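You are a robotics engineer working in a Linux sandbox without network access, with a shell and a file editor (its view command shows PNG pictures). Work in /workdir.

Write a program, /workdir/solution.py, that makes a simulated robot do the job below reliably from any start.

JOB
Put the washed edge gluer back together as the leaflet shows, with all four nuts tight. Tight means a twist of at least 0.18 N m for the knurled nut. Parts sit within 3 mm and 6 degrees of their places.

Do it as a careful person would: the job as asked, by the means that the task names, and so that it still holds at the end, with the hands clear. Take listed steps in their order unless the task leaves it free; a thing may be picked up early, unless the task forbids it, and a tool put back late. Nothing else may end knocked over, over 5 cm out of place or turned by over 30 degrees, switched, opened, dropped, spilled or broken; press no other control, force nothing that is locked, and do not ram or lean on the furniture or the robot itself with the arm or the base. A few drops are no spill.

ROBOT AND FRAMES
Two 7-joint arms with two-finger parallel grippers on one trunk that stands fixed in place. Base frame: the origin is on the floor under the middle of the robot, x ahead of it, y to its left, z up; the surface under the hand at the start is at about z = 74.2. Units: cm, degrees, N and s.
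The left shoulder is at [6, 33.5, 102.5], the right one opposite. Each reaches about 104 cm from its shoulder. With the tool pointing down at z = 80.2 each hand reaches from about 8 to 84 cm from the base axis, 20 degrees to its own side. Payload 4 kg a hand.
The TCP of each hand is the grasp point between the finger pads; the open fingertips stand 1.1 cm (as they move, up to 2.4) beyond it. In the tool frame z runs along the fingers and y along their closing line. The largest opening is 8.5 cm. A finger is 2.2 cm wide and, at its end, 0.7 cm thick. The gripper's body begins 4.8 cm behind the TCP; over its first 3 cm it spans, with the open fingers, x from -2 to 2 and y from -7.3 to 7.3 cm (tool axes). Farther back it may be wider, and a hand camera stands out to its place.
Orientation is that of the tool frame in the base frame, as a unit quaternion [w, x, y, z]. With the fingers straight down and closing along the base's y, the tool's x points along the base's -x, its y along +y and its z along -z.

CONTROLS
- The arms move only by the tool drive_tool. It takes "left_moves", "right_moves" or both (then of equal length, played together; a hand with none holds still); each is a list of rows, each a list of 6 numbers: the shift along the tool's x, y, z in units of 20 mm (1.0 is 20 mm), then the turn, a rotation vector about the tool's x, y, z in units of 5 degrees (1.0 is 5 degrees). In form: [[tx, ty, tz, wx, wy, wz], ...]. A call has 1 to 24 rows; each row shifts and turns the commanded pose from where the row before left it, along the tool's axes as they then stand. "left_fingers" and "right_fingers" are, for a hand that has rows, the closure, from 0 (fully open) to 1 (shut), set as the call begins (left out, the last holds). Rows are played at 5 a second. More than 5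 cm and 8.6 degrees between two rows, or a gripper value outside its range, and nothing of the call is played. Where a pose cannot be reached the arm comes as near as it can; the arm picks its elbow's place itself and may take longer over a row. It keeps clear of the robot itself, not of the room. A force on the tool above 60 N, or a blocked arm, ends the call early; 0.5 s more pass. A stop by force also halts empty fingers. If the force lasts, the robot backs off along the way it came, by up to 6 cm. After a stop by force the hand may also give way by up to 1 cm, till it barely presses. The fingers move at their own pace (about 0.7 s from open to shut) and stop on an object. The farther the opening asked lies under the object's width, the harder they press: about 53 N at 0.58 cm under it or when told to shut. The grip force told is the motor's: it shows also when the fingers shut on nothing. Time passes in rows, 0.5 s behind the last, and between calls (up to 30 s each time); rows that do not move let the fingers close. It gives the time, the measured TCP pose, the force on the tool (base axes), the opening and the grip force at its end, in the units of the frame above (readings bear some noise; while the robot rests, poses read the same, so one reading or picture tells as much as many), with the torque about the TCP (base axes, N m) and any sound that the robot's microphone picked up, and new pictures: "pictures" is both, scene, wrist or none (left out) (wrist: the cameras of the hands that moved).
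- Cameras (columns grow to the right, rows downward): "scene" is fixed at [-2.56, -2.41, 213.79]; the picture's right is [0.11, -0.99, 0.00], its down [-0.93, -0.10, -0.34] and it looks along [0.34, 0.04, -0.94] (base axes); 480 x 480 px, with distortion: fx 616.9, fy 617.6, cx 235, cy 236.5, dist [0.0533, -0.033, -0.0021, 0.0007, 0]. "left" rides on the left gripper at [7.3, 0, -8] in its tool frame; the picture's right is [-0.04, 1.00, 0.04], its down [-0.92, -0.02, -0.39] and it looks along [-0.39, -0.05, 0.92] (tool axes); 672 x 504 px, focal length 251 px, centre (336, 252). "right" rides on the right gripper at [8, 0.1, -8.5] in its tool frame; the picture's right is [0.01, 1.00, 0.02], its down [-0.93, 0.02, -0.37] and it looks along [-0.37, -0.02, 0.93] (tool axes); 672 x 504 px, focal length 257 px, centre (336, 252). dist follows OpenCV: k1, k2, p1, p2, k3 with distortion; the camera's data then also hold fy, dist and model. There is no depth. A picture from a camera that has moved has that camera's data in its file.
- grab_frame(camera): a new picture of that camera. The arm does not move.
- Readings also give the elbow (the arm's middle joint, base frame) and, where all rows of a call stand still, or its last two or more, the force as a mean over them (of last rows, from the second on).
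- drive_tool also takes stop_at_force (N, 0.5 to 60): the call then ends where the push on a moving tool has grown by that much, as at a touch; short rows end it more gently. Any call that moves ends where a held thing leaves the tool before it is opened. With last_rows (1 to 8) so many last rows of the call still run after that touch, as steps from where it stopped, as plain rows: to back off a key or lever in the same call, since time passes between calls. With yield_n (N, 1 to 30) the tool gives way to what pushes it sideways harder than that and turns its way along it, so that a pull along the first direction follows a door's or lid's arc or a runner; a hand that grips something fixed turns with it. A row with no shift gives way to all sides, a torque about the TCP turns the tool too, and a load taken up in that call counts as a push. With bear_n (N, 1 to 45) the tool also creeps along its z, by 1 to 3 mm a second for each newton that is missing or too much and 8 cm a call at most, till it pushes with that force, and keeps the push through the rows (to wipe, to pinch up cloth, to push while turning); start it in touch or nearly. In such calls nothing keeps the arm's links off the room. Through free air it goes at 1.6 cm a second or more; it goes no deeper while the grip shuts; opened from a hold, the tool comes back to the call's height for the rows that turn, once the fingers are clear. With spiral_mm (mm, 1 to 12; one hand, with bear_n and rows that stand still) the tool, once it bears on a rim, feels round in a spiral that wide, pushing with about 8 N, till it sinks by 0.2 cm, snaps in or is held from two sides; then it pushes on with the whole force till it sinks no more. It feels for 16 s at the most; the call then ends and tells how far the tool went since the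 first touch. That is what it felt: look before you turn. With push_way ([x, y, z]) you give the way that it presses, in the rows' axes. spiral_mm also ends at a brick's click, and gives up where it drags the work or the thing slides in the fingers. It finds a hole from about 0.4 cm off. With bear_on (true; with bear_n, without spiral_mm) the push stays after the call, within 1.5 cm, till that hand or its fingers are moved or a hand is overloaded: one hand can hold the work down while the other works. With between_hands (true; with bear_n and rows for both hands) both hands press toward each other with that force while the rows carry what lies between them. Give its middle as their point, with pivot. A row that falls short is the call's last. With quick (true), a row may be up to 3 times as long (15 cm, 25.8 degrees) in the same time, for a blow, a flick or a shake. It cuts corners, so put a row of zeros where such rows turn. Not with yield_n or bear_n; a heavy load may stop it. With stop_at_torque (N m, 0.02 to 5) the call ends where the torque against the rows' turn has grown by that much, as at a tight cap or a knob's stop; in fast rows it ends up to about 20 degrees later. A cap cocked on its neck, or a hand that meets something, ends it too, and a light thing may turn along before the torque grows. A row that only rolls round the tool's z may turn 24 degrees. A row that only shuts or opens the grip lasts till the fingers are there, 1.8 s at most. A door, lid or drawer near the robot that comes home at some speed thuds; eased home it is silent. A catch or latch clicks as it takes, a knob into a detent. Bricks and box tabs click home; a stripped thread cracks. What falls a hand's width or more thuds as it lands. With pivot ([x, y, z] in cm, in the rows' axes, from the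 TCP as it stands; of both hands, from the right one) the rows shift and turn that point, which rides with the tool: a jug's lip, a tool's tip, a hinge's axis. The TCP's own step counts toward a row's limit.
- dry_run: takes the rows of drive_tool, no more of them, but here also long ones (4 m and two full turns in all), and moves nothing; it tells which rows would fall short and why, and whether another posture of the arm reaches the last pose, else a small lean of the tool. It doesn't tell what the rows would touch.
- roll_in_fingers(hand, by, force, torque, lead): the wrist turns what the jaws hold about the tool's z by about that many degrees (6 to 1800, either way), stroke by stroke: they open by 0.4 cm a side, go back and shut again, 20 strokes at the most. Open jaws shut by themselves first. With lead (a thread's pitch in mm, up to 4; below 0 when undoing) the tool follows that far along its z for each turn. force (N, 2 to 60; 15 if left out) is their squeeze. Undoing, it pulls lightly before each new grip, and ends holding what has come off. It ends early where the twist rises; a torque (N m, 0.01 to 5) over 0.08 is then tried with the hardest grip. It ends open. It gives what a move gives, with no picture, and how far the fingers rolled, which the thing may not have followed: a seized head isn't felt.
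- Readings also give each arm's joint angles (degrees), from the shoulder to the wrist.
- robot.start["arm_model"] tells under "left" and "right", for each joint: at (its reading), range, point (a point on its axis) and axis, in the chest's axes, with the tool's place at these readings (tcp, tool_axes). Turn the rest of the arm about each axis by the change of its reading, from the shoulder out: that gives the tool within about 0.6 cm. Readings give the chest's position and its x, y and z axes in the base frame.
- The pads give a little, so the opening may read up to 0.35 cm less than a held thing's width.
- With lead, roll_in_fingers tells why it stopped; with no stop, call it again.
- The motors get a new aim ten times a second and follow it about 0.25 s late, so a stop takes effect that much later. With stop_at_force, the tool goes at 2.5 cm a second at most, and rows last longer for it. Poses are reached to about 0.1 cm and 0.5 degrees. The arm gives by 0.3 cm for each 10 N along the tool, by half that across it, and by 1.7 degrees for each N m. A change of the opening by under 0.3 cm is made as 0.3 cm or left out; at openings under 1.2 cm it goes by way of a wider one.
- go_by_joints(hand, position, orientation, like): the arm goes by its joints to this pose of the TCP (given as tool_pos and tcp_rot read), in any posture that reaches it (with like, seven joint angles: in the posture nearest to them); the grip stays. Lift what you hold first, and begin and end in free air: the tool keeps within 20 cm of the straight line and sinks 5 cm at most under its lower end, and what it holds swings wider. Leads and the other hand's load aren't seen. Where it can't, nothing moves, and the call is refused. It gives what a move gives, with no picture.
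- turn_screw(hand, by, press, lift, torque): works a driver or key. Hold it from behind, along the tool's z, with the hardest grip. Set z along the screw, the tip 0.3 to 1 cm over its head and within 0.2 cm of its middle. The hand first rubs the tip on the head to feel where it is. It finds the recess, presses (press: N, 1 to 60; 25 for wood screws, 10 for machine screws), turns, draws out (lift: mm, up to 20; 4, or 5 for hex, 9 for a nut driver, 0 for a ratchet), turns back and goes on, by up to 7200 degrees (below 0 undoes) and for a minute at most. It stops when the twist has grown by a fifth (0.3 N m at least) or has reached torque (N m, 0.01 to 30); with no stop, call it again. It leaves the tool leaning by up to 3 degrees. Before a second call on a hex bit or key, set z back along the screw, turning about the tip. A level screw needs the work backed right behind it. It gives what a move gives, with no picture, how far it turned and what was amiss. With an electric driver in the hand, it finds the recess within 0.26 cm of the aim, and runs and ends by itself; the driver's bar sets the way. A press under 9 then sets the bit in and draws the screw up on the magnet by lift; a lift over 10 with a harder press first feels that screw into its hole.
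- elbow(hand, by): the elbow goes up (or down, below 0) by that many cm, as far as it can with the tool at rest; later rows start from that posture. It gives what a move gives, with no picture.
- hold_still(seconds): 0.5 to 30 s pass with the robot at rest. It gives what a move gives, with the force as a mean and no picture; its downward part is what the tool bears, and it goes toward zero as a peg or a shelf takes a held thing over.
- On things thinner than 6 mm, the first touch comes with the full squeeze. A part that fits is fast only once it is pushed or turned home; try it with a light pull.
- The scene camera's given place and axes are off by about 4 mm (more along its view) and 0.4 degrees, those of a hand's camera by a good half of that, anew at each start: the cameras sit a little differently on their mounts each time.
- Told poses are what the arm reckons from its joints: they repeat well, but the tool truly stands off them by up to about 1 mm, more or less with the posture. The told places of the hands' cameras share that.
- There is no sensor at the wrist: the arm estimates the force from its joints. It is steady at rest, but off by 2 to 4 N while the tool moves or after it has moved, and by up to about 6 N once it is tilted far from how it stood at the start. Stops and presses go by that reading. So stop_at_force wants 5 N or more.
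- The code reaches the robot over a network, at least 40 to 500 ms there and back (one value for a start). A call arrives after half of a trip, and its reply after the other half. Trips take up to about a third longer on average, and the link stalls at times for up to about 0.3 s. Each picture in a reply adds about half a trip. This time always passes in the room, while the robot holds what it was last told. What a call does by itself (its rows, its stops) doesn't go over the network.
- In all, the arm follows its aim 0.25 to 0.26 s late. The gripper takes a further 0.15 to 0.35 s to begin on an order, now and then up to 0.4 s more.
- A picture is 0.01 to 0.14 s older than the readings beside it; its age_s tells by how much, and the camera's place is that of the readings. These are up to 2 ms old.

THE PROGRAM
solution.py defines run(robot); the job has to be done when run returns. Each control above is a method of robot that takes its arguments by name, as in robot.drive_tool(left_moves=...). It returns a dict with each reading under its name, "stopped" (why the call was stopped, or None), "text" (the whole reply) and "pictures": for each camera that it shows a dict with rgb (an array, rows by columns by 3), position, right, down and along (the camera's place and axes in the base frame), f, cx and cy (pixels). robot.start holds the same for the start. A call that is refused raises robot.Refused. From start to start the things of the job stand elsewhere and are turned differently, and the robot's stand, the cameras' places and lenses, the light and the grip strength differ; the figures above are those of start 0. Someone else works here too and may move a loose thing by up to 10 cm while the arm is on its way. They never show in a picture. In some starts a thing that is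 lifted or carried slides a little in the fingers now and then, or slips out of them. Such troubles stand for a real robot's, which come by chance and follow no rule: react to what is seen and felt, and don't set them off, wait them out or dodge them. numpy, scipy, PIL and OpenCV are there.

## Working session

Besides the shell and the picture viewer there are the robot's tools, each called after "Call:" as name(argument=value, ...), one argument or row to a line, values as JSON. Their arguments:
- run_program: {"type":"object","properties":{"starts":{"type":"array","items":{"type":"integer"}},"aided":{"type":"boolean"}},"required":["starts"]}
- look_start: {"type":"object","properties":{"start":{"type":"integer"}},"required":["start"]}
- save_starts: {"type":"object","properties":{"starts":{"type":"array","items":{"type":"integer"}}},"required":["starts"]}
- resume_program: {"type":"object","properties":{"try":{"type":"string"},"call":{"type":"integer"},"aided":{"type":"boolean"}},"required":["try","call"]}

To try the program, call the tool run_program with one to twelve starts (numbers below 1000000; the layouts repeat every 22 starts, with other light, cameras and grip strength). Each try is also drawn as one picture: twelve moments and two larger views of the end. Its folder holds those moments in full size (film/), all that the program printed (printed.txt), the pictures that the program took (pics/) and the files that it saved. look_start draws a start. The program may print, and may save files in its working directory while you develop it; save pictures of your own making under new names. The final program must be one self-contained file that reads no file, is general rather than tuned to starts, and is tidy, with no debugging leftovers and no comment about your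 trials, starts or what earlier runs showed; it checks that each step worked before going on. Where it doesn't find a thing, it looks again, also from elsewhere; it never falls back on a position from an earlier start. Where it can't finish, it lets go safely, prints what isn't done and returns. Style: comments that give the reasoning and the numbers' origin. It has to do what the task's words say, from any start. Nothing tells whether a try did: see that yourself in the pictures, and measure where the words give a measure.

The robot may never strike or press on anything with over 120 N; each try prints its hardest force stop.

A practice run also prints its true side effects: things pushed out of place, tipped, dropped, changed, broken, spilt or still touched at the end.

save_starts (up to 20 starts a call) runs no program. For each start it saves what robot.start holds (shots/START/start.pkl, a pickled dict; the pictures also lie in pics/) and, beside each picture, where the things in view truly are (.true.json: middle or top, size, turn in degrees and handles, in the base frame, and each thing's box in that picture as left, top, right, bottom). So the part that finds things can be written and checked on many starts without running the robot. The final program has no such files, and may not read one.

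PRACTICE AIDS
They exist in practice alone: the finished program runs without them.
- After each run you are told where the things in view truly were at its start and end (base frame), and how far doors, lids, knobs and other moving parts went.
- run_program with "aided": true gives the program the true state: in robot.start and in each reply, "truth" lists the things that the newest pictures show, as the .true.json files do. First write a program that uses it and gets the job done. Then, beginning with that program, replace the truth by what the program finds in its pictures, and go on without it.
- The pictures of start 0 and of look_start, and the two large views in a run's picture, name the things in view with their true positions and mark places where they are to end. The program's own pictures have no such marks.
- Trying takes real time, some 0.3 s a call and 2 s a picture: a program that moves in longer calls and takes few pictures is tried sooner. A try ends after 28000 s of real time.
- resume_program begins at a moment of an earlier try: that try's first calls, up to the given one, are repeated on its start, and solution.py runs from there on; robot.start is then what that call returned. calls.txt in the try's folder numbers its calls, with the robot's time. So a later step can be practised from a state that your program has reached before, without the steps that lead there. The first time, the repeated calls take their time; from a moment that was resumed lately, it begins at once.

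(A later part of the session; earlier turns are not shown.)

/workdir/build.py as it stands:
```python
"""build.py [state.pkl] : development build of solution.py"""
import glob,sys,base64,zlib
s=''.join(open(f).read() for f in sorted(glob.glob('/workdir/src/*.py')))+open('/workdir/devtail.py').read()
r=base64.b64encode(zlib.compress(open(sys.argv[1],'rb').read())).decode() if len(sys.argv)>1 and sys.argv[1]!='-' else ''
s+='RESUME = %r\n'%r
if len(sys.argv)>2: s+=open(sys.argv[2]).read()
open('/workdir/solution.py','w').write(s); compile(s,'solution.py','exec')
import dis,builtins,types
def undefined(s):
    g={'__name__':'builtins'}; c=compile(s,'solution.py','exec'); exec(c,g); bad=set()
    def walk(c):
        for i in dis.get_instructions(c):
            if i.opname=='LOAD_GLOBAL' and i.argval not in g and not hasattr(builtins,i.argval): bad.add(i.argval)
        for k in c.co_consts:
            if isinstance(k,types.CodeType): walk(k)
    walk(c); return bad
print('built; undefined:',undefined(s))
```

```bash
cd /workdir && cat src/40_vision.py
```

```text
# ----------------------------------------------------------------------------------------------
# Seeing: colours tell about where a part is, its edges tell exactly where
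# ----------------------------------------------------------------------------------------------
# Colours are told relative to the bench's green, which takes out the light's and the camera's
# cast: red and blue are log ratios against green, light is the log of the brightness.
COLOURS = {
    "bench": lambda red, blue, light: (np.abs(red) < 0.05) & (np.abs(blue) < 0.07) & (light > -0.8),
    "green": lambda red, blue, light: (red < -0.06) & (blue < 0.12),
    "grey": lambda red, blue, light: (red > 0.05) & (red < 0.3) & (blue > -0.14) & (light > -0.6),
    "dark": lambda red, blue, light: (red < 0.26) & np.where(light < -0.8, (red > -0.03) & (blue > -0.2),
                                                             (red > 0.055) & (blue > -0.05) & (light < -0.15)),
    "blue": lambda red, blue, light: (blue > 0.24) & (red < 0.08),
    "red": lambda red, blue, light: (red > 0.6) & (blue > -0.75 * red),
    "orange": lambda red, blue, light: (red > 0.38) & (blue < 0.05),
    "bronze": lambda red, blue, light: (red > 0.16) & (red < 0.85) & (blue < -0.14),
    "yellow": lambda red, blue, light: (red > 0.06) & (red < 0.6) & (blue < -0.2 - 0.5 * red),
    # Brass glares white where it mirrors a lamp.
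    "brass": lambda red, blue, light: (red > 0.05) & (red < 0.6) & ((blue < -0.14) | (light > 0.25)),
}


class Camera:
    """A hand camera: its told place on the tool, the measured correction to that, and the bench's colour."""

    def __init__(self, picture, tool):
        self.mount = inverse(tool) @ told_pose(picture)
        self.correction = np.eye(4)
        self.bench = None


def told_pose(picture):
    return pose(picture["position"], turn(turn_vector(np.c_[picture["right"], picture["down"], picture["along"]])))


class View:
    """One picture of a hand camera."""

    def __init__(self, picture, camera, width):
        self.camera, self.told, self.width = camera, told_pose(picture), width
        self.tool = self.told @ inverse(camera.mount)
        self.focal, self.centre = picture["f"], np.array([picture["cx"], picture["cy"]]) - 0.5
        self.rgb = np.asarray(picture["rgb"])
        self.size = np.array(self.rgb.shape[1::-1])
        # Brightness and two colour differences; the second parts steel from the bench.
        mix = np.array([[0.3, 0.6, 0.1], [1.5, -1.5, 0], [0, -0.7, 0.7]], np.float32)
        self.channels = cv2.GaussianBlur(self.rgb.astype(np.float32), (0, 0), 0.6) @ mix.T
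        self.grain = 1 + np.median(np.linalg.norm(np.diff(self.channels[:260:4], axis=1), axis=2))
        self.masks = {}

    @property
    def pose(self):
        return self.told @ self.camera.correction

    @property
    def eye(self):
        return self.pose[:3, 3]

    def tones(self):
        logs = np.log(cv2.GaussianBlur(self.rgb.astype(np.float32), (0, 0), 0.9) + 4)
        return np.dstack([logs[..., 0] - logs[..., 1], logs[..., 2] - logs[..., 1], logs.mean(2)])

    def edge_field(self):
        """Near each pixel, the way across the edges as a complex number with its angle doubled."""
        slope = sum(way * cv2.Sobel(self.channels, -1, *order, scale=1 / 8) for way, order in ((1, (1, 0)), (1j, (0, 1))))
        field = (slope ** 2).sum(2) / ((np.abs(slope) ** 2).sum(2) + (1.5 * self.grain) ** 2)
        return ndimage.gaussian_filter(field, 1.3)

    def past_hand(self):
        """Mask of the pixels that the gripper does not cover."""
        pixels = lattice((0, 0), self.size, 4)
        far = apply(self.camera.mount @ self.camera.correction,
                    30 * np.c_[(pixels - self.centre) / self.focal, np.ones(len(pixels))])
        hidden = gripper_shape(round(self.width, 1)).hides(far, apply(inverse(self.tool), self.eye), 0.12)
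        clear = ~hidden.reshape(self.size // 4 + 1).T
        return cv2.resize(clear.astype(np.float32), tuple(self.size)) > 0.9

    def mask(self, colour):
        if colour not in self.masks:
            self.masks[colour] = COLOURS[colour](*np.moveaxis(self.tones - self.camera.bench, 2, 0))
        return self.masks[colour]

    def project(self, points):
        local = apply(inverse(self.pose), points)
        return self.centre + self.focal * local[..., :2] / np.maximum(local[..., 2:], 0.1)

    def pixels(self, points):
        """Index of each point's pixel, and whether the point is in the picture, past the gripper."""
        exact = self.project(points)
        column, row = np.rint(np.clip(exact, 0, self.size - 1)).astype(int).T
        return (row, column), ((exact > 2) & (exact < self.size - 3)).all(1) & self.past_hand[row, column]

    def shows(self, points, others=()):
        """Which points are in the picture and behind none of the others, which are (shape, pose)."""
        shown = self.pixels(points)[1]
        for shape, where in others:
            back = inverse(where)
            shown[shown] = ~shape.hides(apply(back, points[shown]), apply(back, self.eye), 0.04)
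        return shown

    def nearest_edges(self, pixels, normals, reach):
        """Along each normal, the offset of the best edge within reach (pixels), and its weight from 0 to 1."""
        offsets = np.arange(-reach - 1, reach + 1.01, 0.5)
        lines = pixels[:, None] + offsets[:, None] * normals[:, None]
        aside = (normals @ [[0, 1], [-1, 0]])[:, None]
        profile = sum(cv2.remap(self.channels, (lines + k * aside).astype(np.float32), None, cv2.INTER_CUBIC,
                                borderMode=cv2.BORDER_REPLICATE) for k in (-1, 0, 1)) / 3
        slope = np.linalg.norm(profile[:, 2:] - profile[:, :-2], axis=2)
        middle, offsets = slope[:, 1:-1], offsets[2:-2]
        strength = (middle - 1.5 * self.grain).clip(0) * (middle >= slope[:, :-2]) * (middle > slope[:, 2:])
        best = (np.sqrt(strength) * np.exp(-(offsets / reach) ** 2)).argmax(1)
        rows = np.arange(len(best))
        a, b, c = (slope[rows, best + k] for k in range(3))
        peak = offsets[best] + (0.25 * (a - c) / np.minimum(a - 2 * b + c, -1e-6)).clip(-0.5, 0.5)
        return peak, strength[rows, best] / (strength[rows, best] + 2 * self.grain)

    def edges(self, shape, where, reach, others=()):
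        """Matches the shape's outline to the picture.

        Gives the edge points, how each one's picture moves for a shift of the point (pixels
        per cm), how far off the edge was found (pixels), and the weight of that find.
        """
        points, tangents = shape.outline(apply(inverse(where), self.eye))
        points, tangents = apply(where, points), tangents @ where[:3, :3].T
        shown = self.shows(points, others)
        points, tangents = points[shown], tangents[shown]
        if not len(points):
            return points, points, np.zeros(0), np.zeros(0)
        return (points, *self.match(points, tangents, reach))

    def match(self, points, tangents, reach):
        pixels, local = self.project(points), apply(inverse(self.pose), points)
        normals = unit(self.project(points + 0.01 * tangents) - pixels) @ [[0, 1], [-1, 0]]
        rates = np.c_[normals, -(normals * local[:, :2]).sum(1) / local[:, 2]] * self.focal / local[:, 2:]
        offsets, weights = self.nearest_edges(pixels, normals, reach)
        # An edge that runs toward the camera crowds its points into a few pixels.
        spread = np.linalg.norm(np.cross(tangents, unit(points - self.eye)), axis=1)
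        return rates @ self.pose[:3, :3].T, offsets, weights * spread


def robust_step(jacobian, offsets, weights, reach, spread, so_far):
    """One least-squares step that ignores stray edges; spread is how far each unknown may be off."""
    step, prior = np.zeros(len(spread)), 1 / np.maximum(spread, 1e-5) ** 2
    for _ in range(5):
        weight = weights / (1 + ((offsets - jacobian @ step) / (0.4 * reach)) ** 2) ** 2
        step = np.linalg.solve(jacobian.T @ (jacobian * weight[:, None]) + np.diag(prior),
                               jacobian.T @ (weight * offsets) - prior * so_far)
    return step


def motion_jacobian(points, rates, axes):
    """Pixels for each cm and degree that the points move along and about the given axes."""
    rates = rates @ axes[:3, :3]
    return np.c_[rates, np.radians(np.cross(apply(inverse(axes), points), rates))]


def moved(axes, motion):
    return axes @ pose(motion[:3], turn(motion[3:6])) @ inverse(axes)


def search(shape, start, views, spread, others=(), axes=None, count=3000):
    """A first guess for fit: the best of many poses scattered within spread of start."""
    axes = pose(start[:3, 3]) if axes is None else axes
    motions = np.random.default_rng(0).uniform(-1, 1, (count, 6)) * spread
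    motions[0] = 0
    turns, scores = turn(motions[:, 3:]).transpose(0, 2, 1), np.zeros(count)
    for view in views:
        points, tangents = shape.outline(apply(inverse(start), view.eye))
        chosen = np.flatnonzero(view.shows(apply(start, points), others))[::1 + len(points) // 100]
        pixels, ahead = (view.project(apply(axes, apply(inverse(axes) @ start, these[chosen]) @ turns + motions[:, None, :3]))
                         for these in (points, points + 0.01 * tangents))
        column, row = np.moveaxis(np.rint(np.clip(pixels, 0, view.size - 1)).astype(int), 2, 0)
        scores += (view.edge_field[row, column] * (unit(ahead - pixels) @ [1j, 1]) ** 2).real.sum(1)
    return moved(axes, motions[scores.argmax()]) @ start


def fit(shape, start, views, spread, reaches=(6, 4, 3, 2, 2), others=(), axes=None):
    """The pose near start at which the shape's edges lie on the pictures' edges.

    spread gives the freedom along and about the axes, by default the base's through the shape's origin.
    """
    axes = pose(start[:3, 3]) if axes is None else axes
    motion = np.zeros(6)
    for reach in reaches:
        found = [view.edges(shape, moved(axes, motion) @ start, reach, others) for view in views]
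        points, rates, offsets, weights = map(np.concatenate, zip(*found))
        motion += robust_step(motion_jacobian(points, rates, axes), offsets, weights, reach, spread, motion)
    return moved(axes, motion) @ start


def edge_support(shape, where, views, others=()):
    """The share of the shape's outline that has an edge of the pictures on it."""
    _, _, offsets, weights = map(np.concatenate, zip(*(view.edges(shape, where, 2, others) for view in views)))
    return ((weights > 0.15) & (np.abs(offsets) < 1.2)).sum() / (len(offsets) + 5)


def likeness(shape, where, views, others=()):
    """From 0 to 1: edges on the outline, the right colours within it and other colours around it."""
    inside, outside = [], []
    for view, (colour, (low, high)) in itertools.product(views, shape.paints):
        points = apply(where, lattice(low + 0.2, high - 0.2, 0.6))
        inside.append(view.mask(colour)[view.pixels(points)[0]][view.shows(points, others)])
        points = apply(where, lattice(low - 0.7, high + 0.7, 0.7))
        behind, back = points + 6 * unit(points - view.eye), inverse(where)
        clear = view.shows(behind, others) & ~shape.hides(apply(back, behind), apply(back, view.eye), 0.3)
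        outside.append(view.mask(colour)[view.pixels(points)[0]][clear])
    inside, outside = np.concatenate(inside), np.concatenate(outside)
    contrast = inside.sum() / (len(inside) + 1) - outside.sum() / (len(outside) + 1)
    return np.sqrt(max(contrast, 0) * edge_support(shape, where, views, others))


def calibrate(camera, views, frame, scale):
    """Measures the camera's true mounting, with the frame and the finger pads as targets.

    Gives the frame's pose and scale as this hand sees them.
    """
    spread = np.r_[2, 2, 2, 0.05, 0.05, 5, [0.5] * 3, [0.3] * 3, 0.05]
    for reach in (8, 6, 6, 4, 4, 3, 3, 2, 2, 2):
        shape, rows = frame_shape(scale), []
        for view in views:
            points, rates, offsets, weights = view.edges(shape, frame, reach)
            growth = (rates * (points - frame[:3, 3])).sum(1) / scale
            rows.append((np.c_[motion_jacobian(points, rates, pose(frame[:3, 3])),
                               -motion_jacobian(points, rates, view.pose), growth], offsets, weights))
            pads = pads_shape(view.width)
            points = apply(view.tool, pads.points)
            # The pads are three times nearer than the bench, so an error moves them farther.
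            rates, offsets, weights = view.match(points, pads.tangents @ view.tool[:3, :3].T, 2 * reach - 2)
            rows.append((np.c_[np.zeros((len(points), 6)), -motion_jacobian(points, rates, view.pose),
                               np.zeros(len(points))], offsets, 0.3 * weights))
        step = robust_step(*map(np.concatenate, zip(*rows)), reach, spread, 0)
        frame = moved(pose(frame[:3, 3]), step) @ frame
        camera.correction = camera.correction @ pose(step[6:9], turn(step[9:12]))
        scale += step[12]
    return frame, scale


class Plan:
    """Several pictures laid over one another on level planes, as a map of an area of the bench."""

    CELL = 0.2

    def __init__(self, views, low, high):
        self.views, self.low = views, np.asarray(low, float)
        self.cells = np.rint(np.subtract(high, low) / self.CELL).astype(int) + 1
        self.ground = self.low + self.CELL * np.indices(self.cells).reshape(2, -1).T

    def layer(self, colour, height):
        """For each cell the share of the pictures that show this colour at this height; near ones count more."""
        points = np.c_[self.ground, np.full(len(self.ground), height)]
        votes, total = 0, 1e-12
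        for view in self.views:
            index, shown = view.pixels(points)
            weight = shown / ((points - view.eye) ** 2).sum(1) ** 2
            votes, total = votes + weight * view.mask(colour)[index], total + weight
        return (votes / total).reshape(self.cells).astype(np.float32)

    def matches(self, shape, rest, count):
        """The poses at which the shape's painted blocks, lying as rest and turned level, fit the map best."""
        blocks = []
        for colour, corners in shape.paints:
            low, high = np.sort(apply(rest, corners), axis=0)
            blocks.append((self.layer(colour, (low[2] + high[2]) / 2) ** 2, low[:2], high[:2]))
        half = int(max(np.hypot(*np.maximum(-low, high)) + 1.2 for _, low, high in blocks) / self.CELL)
        around = self.CELL * (np.moveaxis(np.indices((2 * half + 1,) * 2), 0, 2) - half)
        best, best_yaw = np.full(self.cells, -1.0), np.zeros(self.cells)
        for yaw in range(0, 180 * len(blocks), 6):
            local, score = around @ turn(yaw * Z)[:2, :2], 0
            for layer, low, high in blocks:
                out = np.maximum(low - local, local - high).max(2)
                inside, rim = out < 0, (out > 0.3) & (out < 0.9)
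                score += cv2.filter2D(layer, -1, inside / inside.sum() - rim / rim.sum()) / len(blocks)
            best_yaw[score > best] = yaw
            best = np.maximum(best, score)
        peaks = np.argwhere((best == ndimage.maximum_filter(best, 13)) & (best > 0.2))
        peaks = sorted(map(tuple, peaks), key=lambda cell: -best[cell])[:count]
        return [pose([*(self.low + self.CELL * np.array(cell)), 0], turn(best_yaw[cell] * Z)) @ rest
                for cell in peaks]


def nearest_views(views, point, count):
    """The pictures that show the surroundings of the point from nearest by."""
    near = point + 2.5 * np.array([X, -X, Y, -Y])
    return sorted(views, key=lambda view: np.linalg.norm(view.eye - point) + 100 * (~view.shows(near)).mean())[:count]


def bench_colour(views, height):
    """The commonest hue of the work area, with its brightness."""
    points = lattice((35, -40, height), (70, 30, height), 0.5)
    tones = np.vstack([view.tones[index][shown] for view in views for index, shown in [view.pixels(points)]])
    colour = np.median(tones, axis=0)
    for limit in (0.1, 0.05, 0.05):
        colour = np.median(tones[np.linalg.norm((tones - colour)[:, :2], axis=1) < limit], axis=0)
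    return colour




class Relief:
    """How high things may stand on each square cm of the bench: up to where a picture sees the bench past them."""

    def __init__(self, views, low, high, known):
        self.low, cells = np.asarray(low, float), np.rint(np.subtract(high, low)).astype(int) + 1
        points = self.low + np.indices(cells).reshape(3, -1).T + 0.5 * Z
        taken = np.ones(len(points), bool)
        for view in views:
            index, shown = view.pixels(points[taken])
            taken[taken] = ~(shown & ndimage.binary_erosion(view.mask("bench"), iterations=2)[index])
        heights = taken.reshape(cells).cumprod(2).sum(2)
        # Known things, given as (shape, pose), are kept clear of by their exact shapes instead.
        for shape, where in known:
            beside = shape.distance(apply(inverse(where), points[::cells[2]] * (X + Y) + where[2, 3] * Z)) < 1.2
            heights[beside.reshape(cells[:2])] = 0
        self.bare = heights == 0
        # Before the bench's near edge there is only the robot, which keeps clear of itself.
        top = cv2.fillConvexPoly(np.zeros(cells[:2], np.uint8), cv2.convexHull(np.argwhere(self.bare.T)), 1)
        heights[(top.cumsum(0) <= 1) & top.any(0)] = 0
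        # Tall things get a berth of 2 cm.
        self.heights = np.maximum(heights, ndimage.maximum_filter(heights * (heights > 11), 5))

    def covers(self, points):
        index = np.rint(points[:, :2] - self.low[:2]).astype(int).clip(0, np.subtract(self.heights.shape, 1))
        return points[:, 2] < self.low[2] + self.heights[tuple(index.T)]

    def bare_spots(self, radius):
        """Points of the bench, 3 cm apart, with nothing within radius."""
        room = ndimage.distance_transform_edt(self.bare)[::3, ::3]
        return [self.low + [3 * i, 3 * j, 0] for i, j in np.argwhere(room > radius)]
```

```bash
cd /workdir && cat src/50_arm.py src/60_world.py src/70_plan.py
```

```text
# ----------------------------------------------------------------------------------------------
# The arms
# ----------------------------------------------------------------------------------------------
def tool_down(position, camera_side, lean=0.0):
    """Tool pose with the fingers down and the hand camera toward the heading camera_side.

    A positive lean tips the fingers toward the camera's side, which lifts the camera.
    """
    return pose(position, turn(camera_side * Z) @ turn(180 * X) @ turn(lean * Y))


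class Kinematics:
    """One arm's joints, kept in the elbow-up posture (third joint at 0), clear of the room."""

    SHORTEST, LONGEST = 25.3, 72.7  # stretch; the elbow's range allows 24.3 to 73.5 cm

    def __init__(self, model, chest):
        self.at, self.limits = np.array(model["at"]), np.array(model["range"])
        self.points = apply(chest, model["point"])
        self.axes = unit(np.array(model["axis"]) @ chest[:3, :3].T)
        self.tool = chest @ pose(model["tcp"], turn(turn_vector(np.transpose(model["tool_axes"]))))
        self.shoulder = self.points[1]
        self.wrist = apply(inverse(self.tool), self.points[5])

    def forward(self, joints):
        """The tool's pose and its Jacobian (cm and degrees for each degree of a joint)."""
        moved, points, axes = np.eye(4), [], []
        for point, axis, rotation in zip(self.points, self.axes, turn(self.axes * (joints - self.at)[:, None])):
            points.append(apply(moved, point))
            axes.append(moved[:3, :3] @ axis)
            moved = moved @ pose(point - rotation @ point, rotation)
        tool = moved @ self.tool
        return tool, np.c_[np.radians(np.cross(axes, tool[:3, 3] - points)), axes].T

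    def stretch(self, tool):
        """Distance from shoulder to wrist."""
        return np.linalg.norm(apply(tool, self.wrist) - self.shoulder)

    def solve(self, tool, roll_margin=2):
        """Joint angles for the pose, or None if it is out of reach or close to a joint's end."""
        if not self.SHORTEST < self.stretch(tool) < self.LONGEST:
            return None
        out = heading(apply(tool, self.wrist) - self.shoulder)
        joints = np.array([out * self.axes[0, 2], 40, 0, 80, 0, 60, 0])
        now, jacobian = self.forward(joints)
        joints[6] = turn_vector(tool[:3, :3] @ now[:3, :3].T) @ jacobian[3:, 6]
        free = [0, 1, 3, 4, 5, 6]
        for _ in range(25):
            now, jacobian = self.forward(joints)
            error = np.r_[tool[:3, 3] - now[:3, 3], turn_vector(tool[:3, :3] @ now[:3, :3].T)]
            if np.abs(error).max() < 0.01:
                joints = wrap(joints)
                margin = np.minimum(joints - self.limits[:, 0], self.limits[:, 1] - joints)
                return joints if margin.min() > 2 and margin[6] > roll_margin else None
            step = np.linalg.lstsq(jacobian[:, free], error, rcond=None)[0]
            joints[free] += step * min(1, 20 / np.abs(step).max())
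        return None


class Trouble(Exception):
    """A step went wrong; a fresh look and another try may mend it."""


OPEN = 8.53
# Paces in cm a row. A stop takes 0.25 s and the arm presses with 33 N for each cm that it is held
# back, so FAST is for free air only, and at CREEP a touch overshoots by no more than 6 N.
FAST, SLOW, FEEL, CREEP = 3.5, 0.9, 0.5, 0.15
TOUCH = 7  # N; the force reading wanders by up to 4 N in motion


class Arm:
    def __init__(self, robot, hand):
        self.robot, self.hand, self.reading = robot, hand, robot.start
        self.side = 1 if hand == "left" else -1
        chest = pose(robot.start["chest position"], np.transpose(robot.start["chest axes"]))
        self.joints = Kinematics(robot.start["arm_model"][hand], chest)
        self.camera = Camera(robot.start["pictures"][hand], self.tool)

    @property
    def tool(self):
        quaternion = np.roll(self.reading[f"{self.hand}_tcp_rot"], -1)
        return pose(self.reading[f"{self.hand}_tool_pos"], Rotation.from_quat(quaternion).as_matrix())

    @property
    def width(self):
        return self.reading[f"{self.hand}_width"]

    def look(self):
        return View(self.robot.grab_frame(camera=self.hand)["pictures"][self.hand], self.camera, self.width)

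    def drive(self, rows, **options):
        self.reading = self.robot.drive_tool(**{f"{self.hand}_moves": np.asarray(rows).tolist()}, **options)
        return not self.reading["stopped"]

    def set_fingers(self, width):
        # The fingers may take 0.75 s to begin and 0.7 s to get there.
        self.drive(np.zeros((5, 6)), **{f"{self.hand}_fingers": float(np.clip(1 - width / OPEN, 0, 1))})

    def move(self, *legs, **options):
        """Goes in straight lines; each leg is (pose, pace). Tells whether nothing stopped it."""
        way = [self.tool]
        for goal, pace in legs:
            start, (distance, angle) = way[-1], gap(way[-1], goal)
            step, count = inverse(start) @ goal, int(max(distance / pace, angle / 6)) + 1
            way += [start @ pose(share * step[:3, 3], turn(share * turn_vector(step[:3, :3])))
                    for share in np.arange(1, count + 1) / count]
        steps = [inverse(a) @ b for a, b in zip(way, way[1:])]
        rows = [np.r_[step[:3, 3] / 2, turn_vector(step[:3, :3]) / 5] for step in steps]
        return all(self.drive(rows[first:first + 24], **options) for first in range(0, len(rows), 24))

    def feel_in(self):
        """Presses down lightly and circles by 2 mm, till a held part's holes find their pins."""
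        self.drive(np.zeros((10, 6)), bear_n=10, spiral_mm=2, push_way=(-self.tool[2, :3]).tolist())

    def nearest(self, tool):
        """The pose, drawn level toward the shoulder as far as the reach demands."""
        inward = unit((self.joints.shoulder - tool[:3, 3]) * (X + Y))
        nearer = (pose(back * inward) @ tool for back in np.arange(0, 60, 0.5))
        return next((near for near in nearer if self.joints.stretch(near) < self.joints.LONGEST), tool)

    def swing(self, tool):
        """Goes by the joints, which also restores the elbow-up posture."""
        tool = self.nearest(tool)
        joints = self.joints.solve(tool)
        if joints is None:
            raise Trouble(f"a pose is out of the {self.hand} arm's reach")
        self.reading = self.robot.go_by_joints(
            hand=self.hand, position=tool[:3, 3].tolist(), like=joints.tolist(),
            orientation=np.roll(Rotation.from_matrix(tool[:3, :3]).as_quat(), 1).tolist())
        return not self.reading["stopped"]

    def rise(self, height):
        return self.tool[2, 3] > height - 1 or self.move((self.nearest(raised(self.tool, height - self.tool[2, 3])), FAST))

    def travel(self, goal, height):
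        """Up to the height, across, and down to the goal."""
        rise = max(height - goal[2, 3], 0)
        if not (self.rise(height) and self.swing(raised(goal, rise))):
            return False
        near = pose(min(3, rise) * unit((self.tool - goal)[:3, 3])) @ goal
        return rise == 0 or self.move((near, FAST), (goal, SLOW))


# ----------------------------------------------------------------------------------------------
# What is known of the bench
# ----------------------------------------------------------------------------------------------
AREA = (16, -62), (90, 62)  # all of the bench that the arms reach
SURE = 0.66  # likeness: parts score 0.7 to 1, look-alikes seldom more than 0.6


def best(found):
    """The entry with the highest first item."""
    return max(found, key=lambda entry: entry[0])


def recognise(kind, guess, views, others, yaws=(0, 180)):
    """The likeness and pose of a lying part within 1.2 cm of the guess."""
    found = []
    for yaw in yaws:
        axes = pose(guess[:3, 3], turn(heading(guess[:3, 0]) * Z))
        # A roller may lie on its rest or lean on it; all else lies flat.
        wide = [1.2, 1.2, 1.2, 0, 12, 25] if kind.rolls else [1.2, 1.2, 0, 0, 0, 90]
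        start = search(kind.shape, moved(axes, np.r_[0, 0, 0, yaw * Z]) @ guess, views, wide, others, axes)
        axes = pose(start[:3, 3], turn(heading(start[:3, 0]) * Z))
        where = fit(kind.shape, start, views, [1, 1, 0.5, 0, 5 * kind.rolls, 6], (4, 3, 2, 2), others, axes)
        # The bench's height is known better than a few pictures tell a part's.
        if not kind.rolls and abs((where - start)[2, 3]) < 0.5:
            where = fit(kind.shape, start, views, [1, 1, 0, 0, 0, 6], (4, 3, 2, 2), others, axes)
        found.append((likeness(kind.shape, where, views, others), where))
    return best(found)


class World:
    def __init__(self):
        self.frame, self.scale, self.bench, self.relief = None, 0.96, 74.2, None
        self.kinds, self.parts = [], []
        self.snags = []  # tool poses that the fingers could not get down to

    def place_of(self, part):
        return part.pose if part.seat is None else self.frame @ part.seat

    def things(self, but=None):
        """(shape, pose) of the frame and of each part whose place is known."""
        known = [part for part in self.parts if part is not but and self.place_of(part) is not None]
        return [(frame_shape(self.scale), self.frame)] + [(part.kind.shape, self.place_of(part)) for part in known]

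    def fitted(self, frame, but=None):
        return [(part.kind.shape, frame @ part.seat) for part in self.parts if part.seat is not None and part is not but]

    def free_seats(self, kind):
        taken = [part.seat[:3, 3] for part in self.parts if part.kind is kind and part.seat is not None]
        return [self.frame @ pose(seat) for seat in kind.seats if all(np.linalg.norm(seat - other) > 1 for other in taken)]

    def bare_spots(self, part):
        """Where the part could be set down; first the spots that both arms reach easily."""
        radius = np.linalg.norm(part.kind.shape.points, axis=1).max() + 2
        spots = np.array(self.relief.bare_spots(radius)).reshape(-1, 3)
        for shape, where in self.things(but=part):
            spots = spots[shape.distance(apply(inverse(where), spots)) > radius]
        return sorted(spots, key=lambda spot: np.hypot(spot[0] - 42, 1.5 * spot[1]))

    def find_frame(self, views):
        shape, found = frame_shape(self.scale), [(0, None)]
        for guess in Plan(views, (22, -35), (85, 35)).matches(shape, pose(self.bench * Z), 2):
            near = nearest_views(views, guess[:3, 3], 5)
            # From above the plate looks much the same every way round; the edges decide.
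            for yaw in range(0, 360, 90):
                where = search(shape, guess @ spun(yaw * Z), near, [2.5, 2.5, 0.5, 0, 0, 8])
                where = fit(shape, where, near, [2, 2, 2, 0, 0, 5], (8, 6, 4, 3, 2), self.fitted(where))
                found.append((edge_support(shape, where, near, self.fitted(where)), where))
        support, where = best(found)
        log("find_frame", sorted([round(f[0], 2) for f in found]))
        if support < 0.3:
            raise Trouble("the gluer's frame is not in sight")
        self.frame = where

    def frame_as_seen(self, views, others=()):
        """The frame's exact pose in these pictures, or None if it no longer stands where it stood."""
        shape, others = frame_shape(self.scale), self.fitted(self.frame) + list(others)
        frame = fit(shape, self.frame, views, [1, 1, 0.3, 0, 0, 3], (8, 6, 4, 3, 2, 2), others)
        log(" frame", (frame - self.frame)[:3, 3], gap(frame, self.frame)[1], edge_support(shape, frame, views, others), show=(shape, frame, views[0], others))
        if edge_support(shape, frame, views, others) < 0.42:
            return None
        self.frame = raised(frame, self.bench - frame[2, 3])
        return frame

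    def find_parts(self, parts, views, low, high):
        """Gives each of the parts the pose at which it is seen in the area, if it is."""
        plan = Plan(views, low, high)
        for part in parts:
            part.pose = None
        # Parts lie upright unless they have fallen, so the other faces are tried last.
        for faces in (slice(1), slice(1, None)):
            found, others = [], self.things()
            for kind in dict.fromkeys(part.kind for part in parts if part.pose is None):
                for rest in kind.rests()[faces]:
                    for guess in plan.matches(kind.shape, raised(rest, self.bench + 0.5 * kind.rolls), len(kind.seats) + 6):
                        found.append((*recognise(kind, guess, nearest_views(views, guess[:3, 3], 4), others), kind))
            # The best matches come first, and no two parts can be in one place.
            for score, where, kind in sorted(found, key=lambda entry: -entry[0]):
                part = next((part for part in parts if part.kind is kind and part.pose is None), None)
                inside = any(other.kind.contains(other.pose, where[:3, 3]) for other in self.parts if other.pose is not None)
                if part and score > SURE and not inside:
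                    part.pose = where
                    log("found", kind.name, score, where, "vs truth", versus(kind, where))


# ----------------------------------------------------------------------------------------------
# Choosing the arm and the grip
# ----------------------------------------------------------------------------------------------
LOOK_RISE = 8  # from this far over its grip the hand camera sees a whole part, past the fingertips
TAKE_GAP, RELEASE_GAP = 1.4, 0.7  # how much wider than the part the fingers open


@dataclasses.dataclass(eq=False)
class Transfer:
    """One way to take a part and put it somewhere."""

    cost: float
    part: Part
    arm: Arm
    hold: np.ndarray  # the tool's pose in the part's axes
    width: float
    start: np.ndarray
    goal: np.ndarray
    to_seat: bool


def pose_cost(world, arm, tool, width, rise, obstacles):
    """How awkward a tool pose is: one for each degree of lean, much more for coming near anything."""
    lean, stretch = angle_between(tool[:3, 2], -Z), arm.joints.stretch(raised(tool, rise))
    # Farther across than 20 cm the other arm is parked.
    if lean > 50 or arm.side * tool[1, 3] < -20 or stretch > arm.joints.LONGEST:
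        return np.inf
    joints = arm.joints.solve(tool, roll_margin=12)
    if joints is None:
        return np.inf
    hand = gripper_shape(round(min(width, OPEN), 1), True)
    points = apply(tool, hand.points)
    cost = lean + 0.2 * world.relief.covers(points).sum() + (joints[6] / 100) ** 2
    cost += 2 * max(stretch - 68, 0) + 0.3 * max(-arm.side * tool[1, 3], 0)
    cost += sum(60 for snag in world.snags if gap(snag, tool)[0] < 1 and abs(snag[:3, 1] @ tool[:3, 1]) > 0.98)
    for shape, where in obstacles:
        if np.linalg.norm((where - tool)[:2, 3]) < 25:
            clear = min(shape.distance(apply(inverse(where), points)).min(),
                        hand.distance(apply(inverse(tool) @ where, shape.points)).min())
            cost += 300 * max(-clear, 0) + 20 * max(0.6 - clear, 0)
    return cost


def cheapest_way(world, part, arm, places, hold, width, rise):
    """(cost, pose) of the least awkward way round for the held part at one of the places."""
    obstacles = world.things(but=part)
    return min([(pose_cost(world, arm, way @ hold, width, rise, obstacles), way)
                for place in places for way in part.kind.ways(place)] + [(np.inf, None)], key=lambda entry: entry[0])


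def best_transfer(world, arms, part, start, goals, to_seat):
    """The least awkward way to bring the part from start to one of the goals; its cost is infinite if there is none."""
    kind, found = part.kind, Transfer(np.inf, *[None] * 7)
    # A nut is screwed on by the wrist's roll, so the tool has to stand along its axis.
    holds = kind.holds([0] if kind.screws and to_seat else [0, -12, 12, -24, 24])
    for (hold, width), arm in itertools.product(holds, arms):
        # The camera sees little of a part that sits between close fingers, or behind them.
        cost = 15 * (width < 2) + 15 * max(-inverse(hold)[0, 3] - 2, 0) + 2 * abs(inverse(hold)[0, 3])
        taking, way = cheapest_way(world, part, arm, [start], hold, width + TAKE_GAP, LOOK_RISE)
        if cost + taking < found.cost:
            putting, goal = cheapest_way(world, part, arm, goals, hold, width + RELEASE_GAP, kind.hover)
            if cost + taking + putting < found.cost:
                found = Transfer(cost + taking + putting, part, arm, hold, width, way, goal, to_seat)
    return found


def next_transfer(world, arms, part):
    """Straight to a seat if that goes well; else to a spot of the bench from where it does."""
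    seats = world.free_seats(part.kind)
    found = best_transfer(world, arms, part, part.pose, seats, True)
    lowest, detour = found.cost, 50
    for spot, yaw in itertools.product(world.bare_spots(part)[:12:4], (0, 90, 180, 270)):
        if lowest > detour:
            first = best_transfer(world, arms, part, part.pose, [pose(spot, turn(yaw * Z)) @ part.kind.rests()[0]], False)
            if first.cost + detour < lowest:
                total = first.cost + detour + best_transfer(world, arms, part, first.goal, seats, True).cost
                if total < lowest:
                    found, lowest = first, total
    if lowest == np.inf:
        raise Trouble(f"no arm can bring the {part.kind.name} to its seat")
    return found
```

View /workdir/start0/pics/000_scene.png

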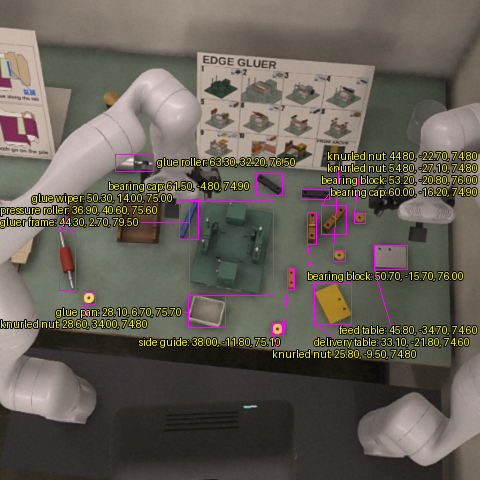

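```bash
cd /workdir && python build.py && df -h . | tail -1 && du -sh runs
```

```text
built; undefined: set()
/dev/vda        252G  2.2G   80G   3% /
611M	runs
```

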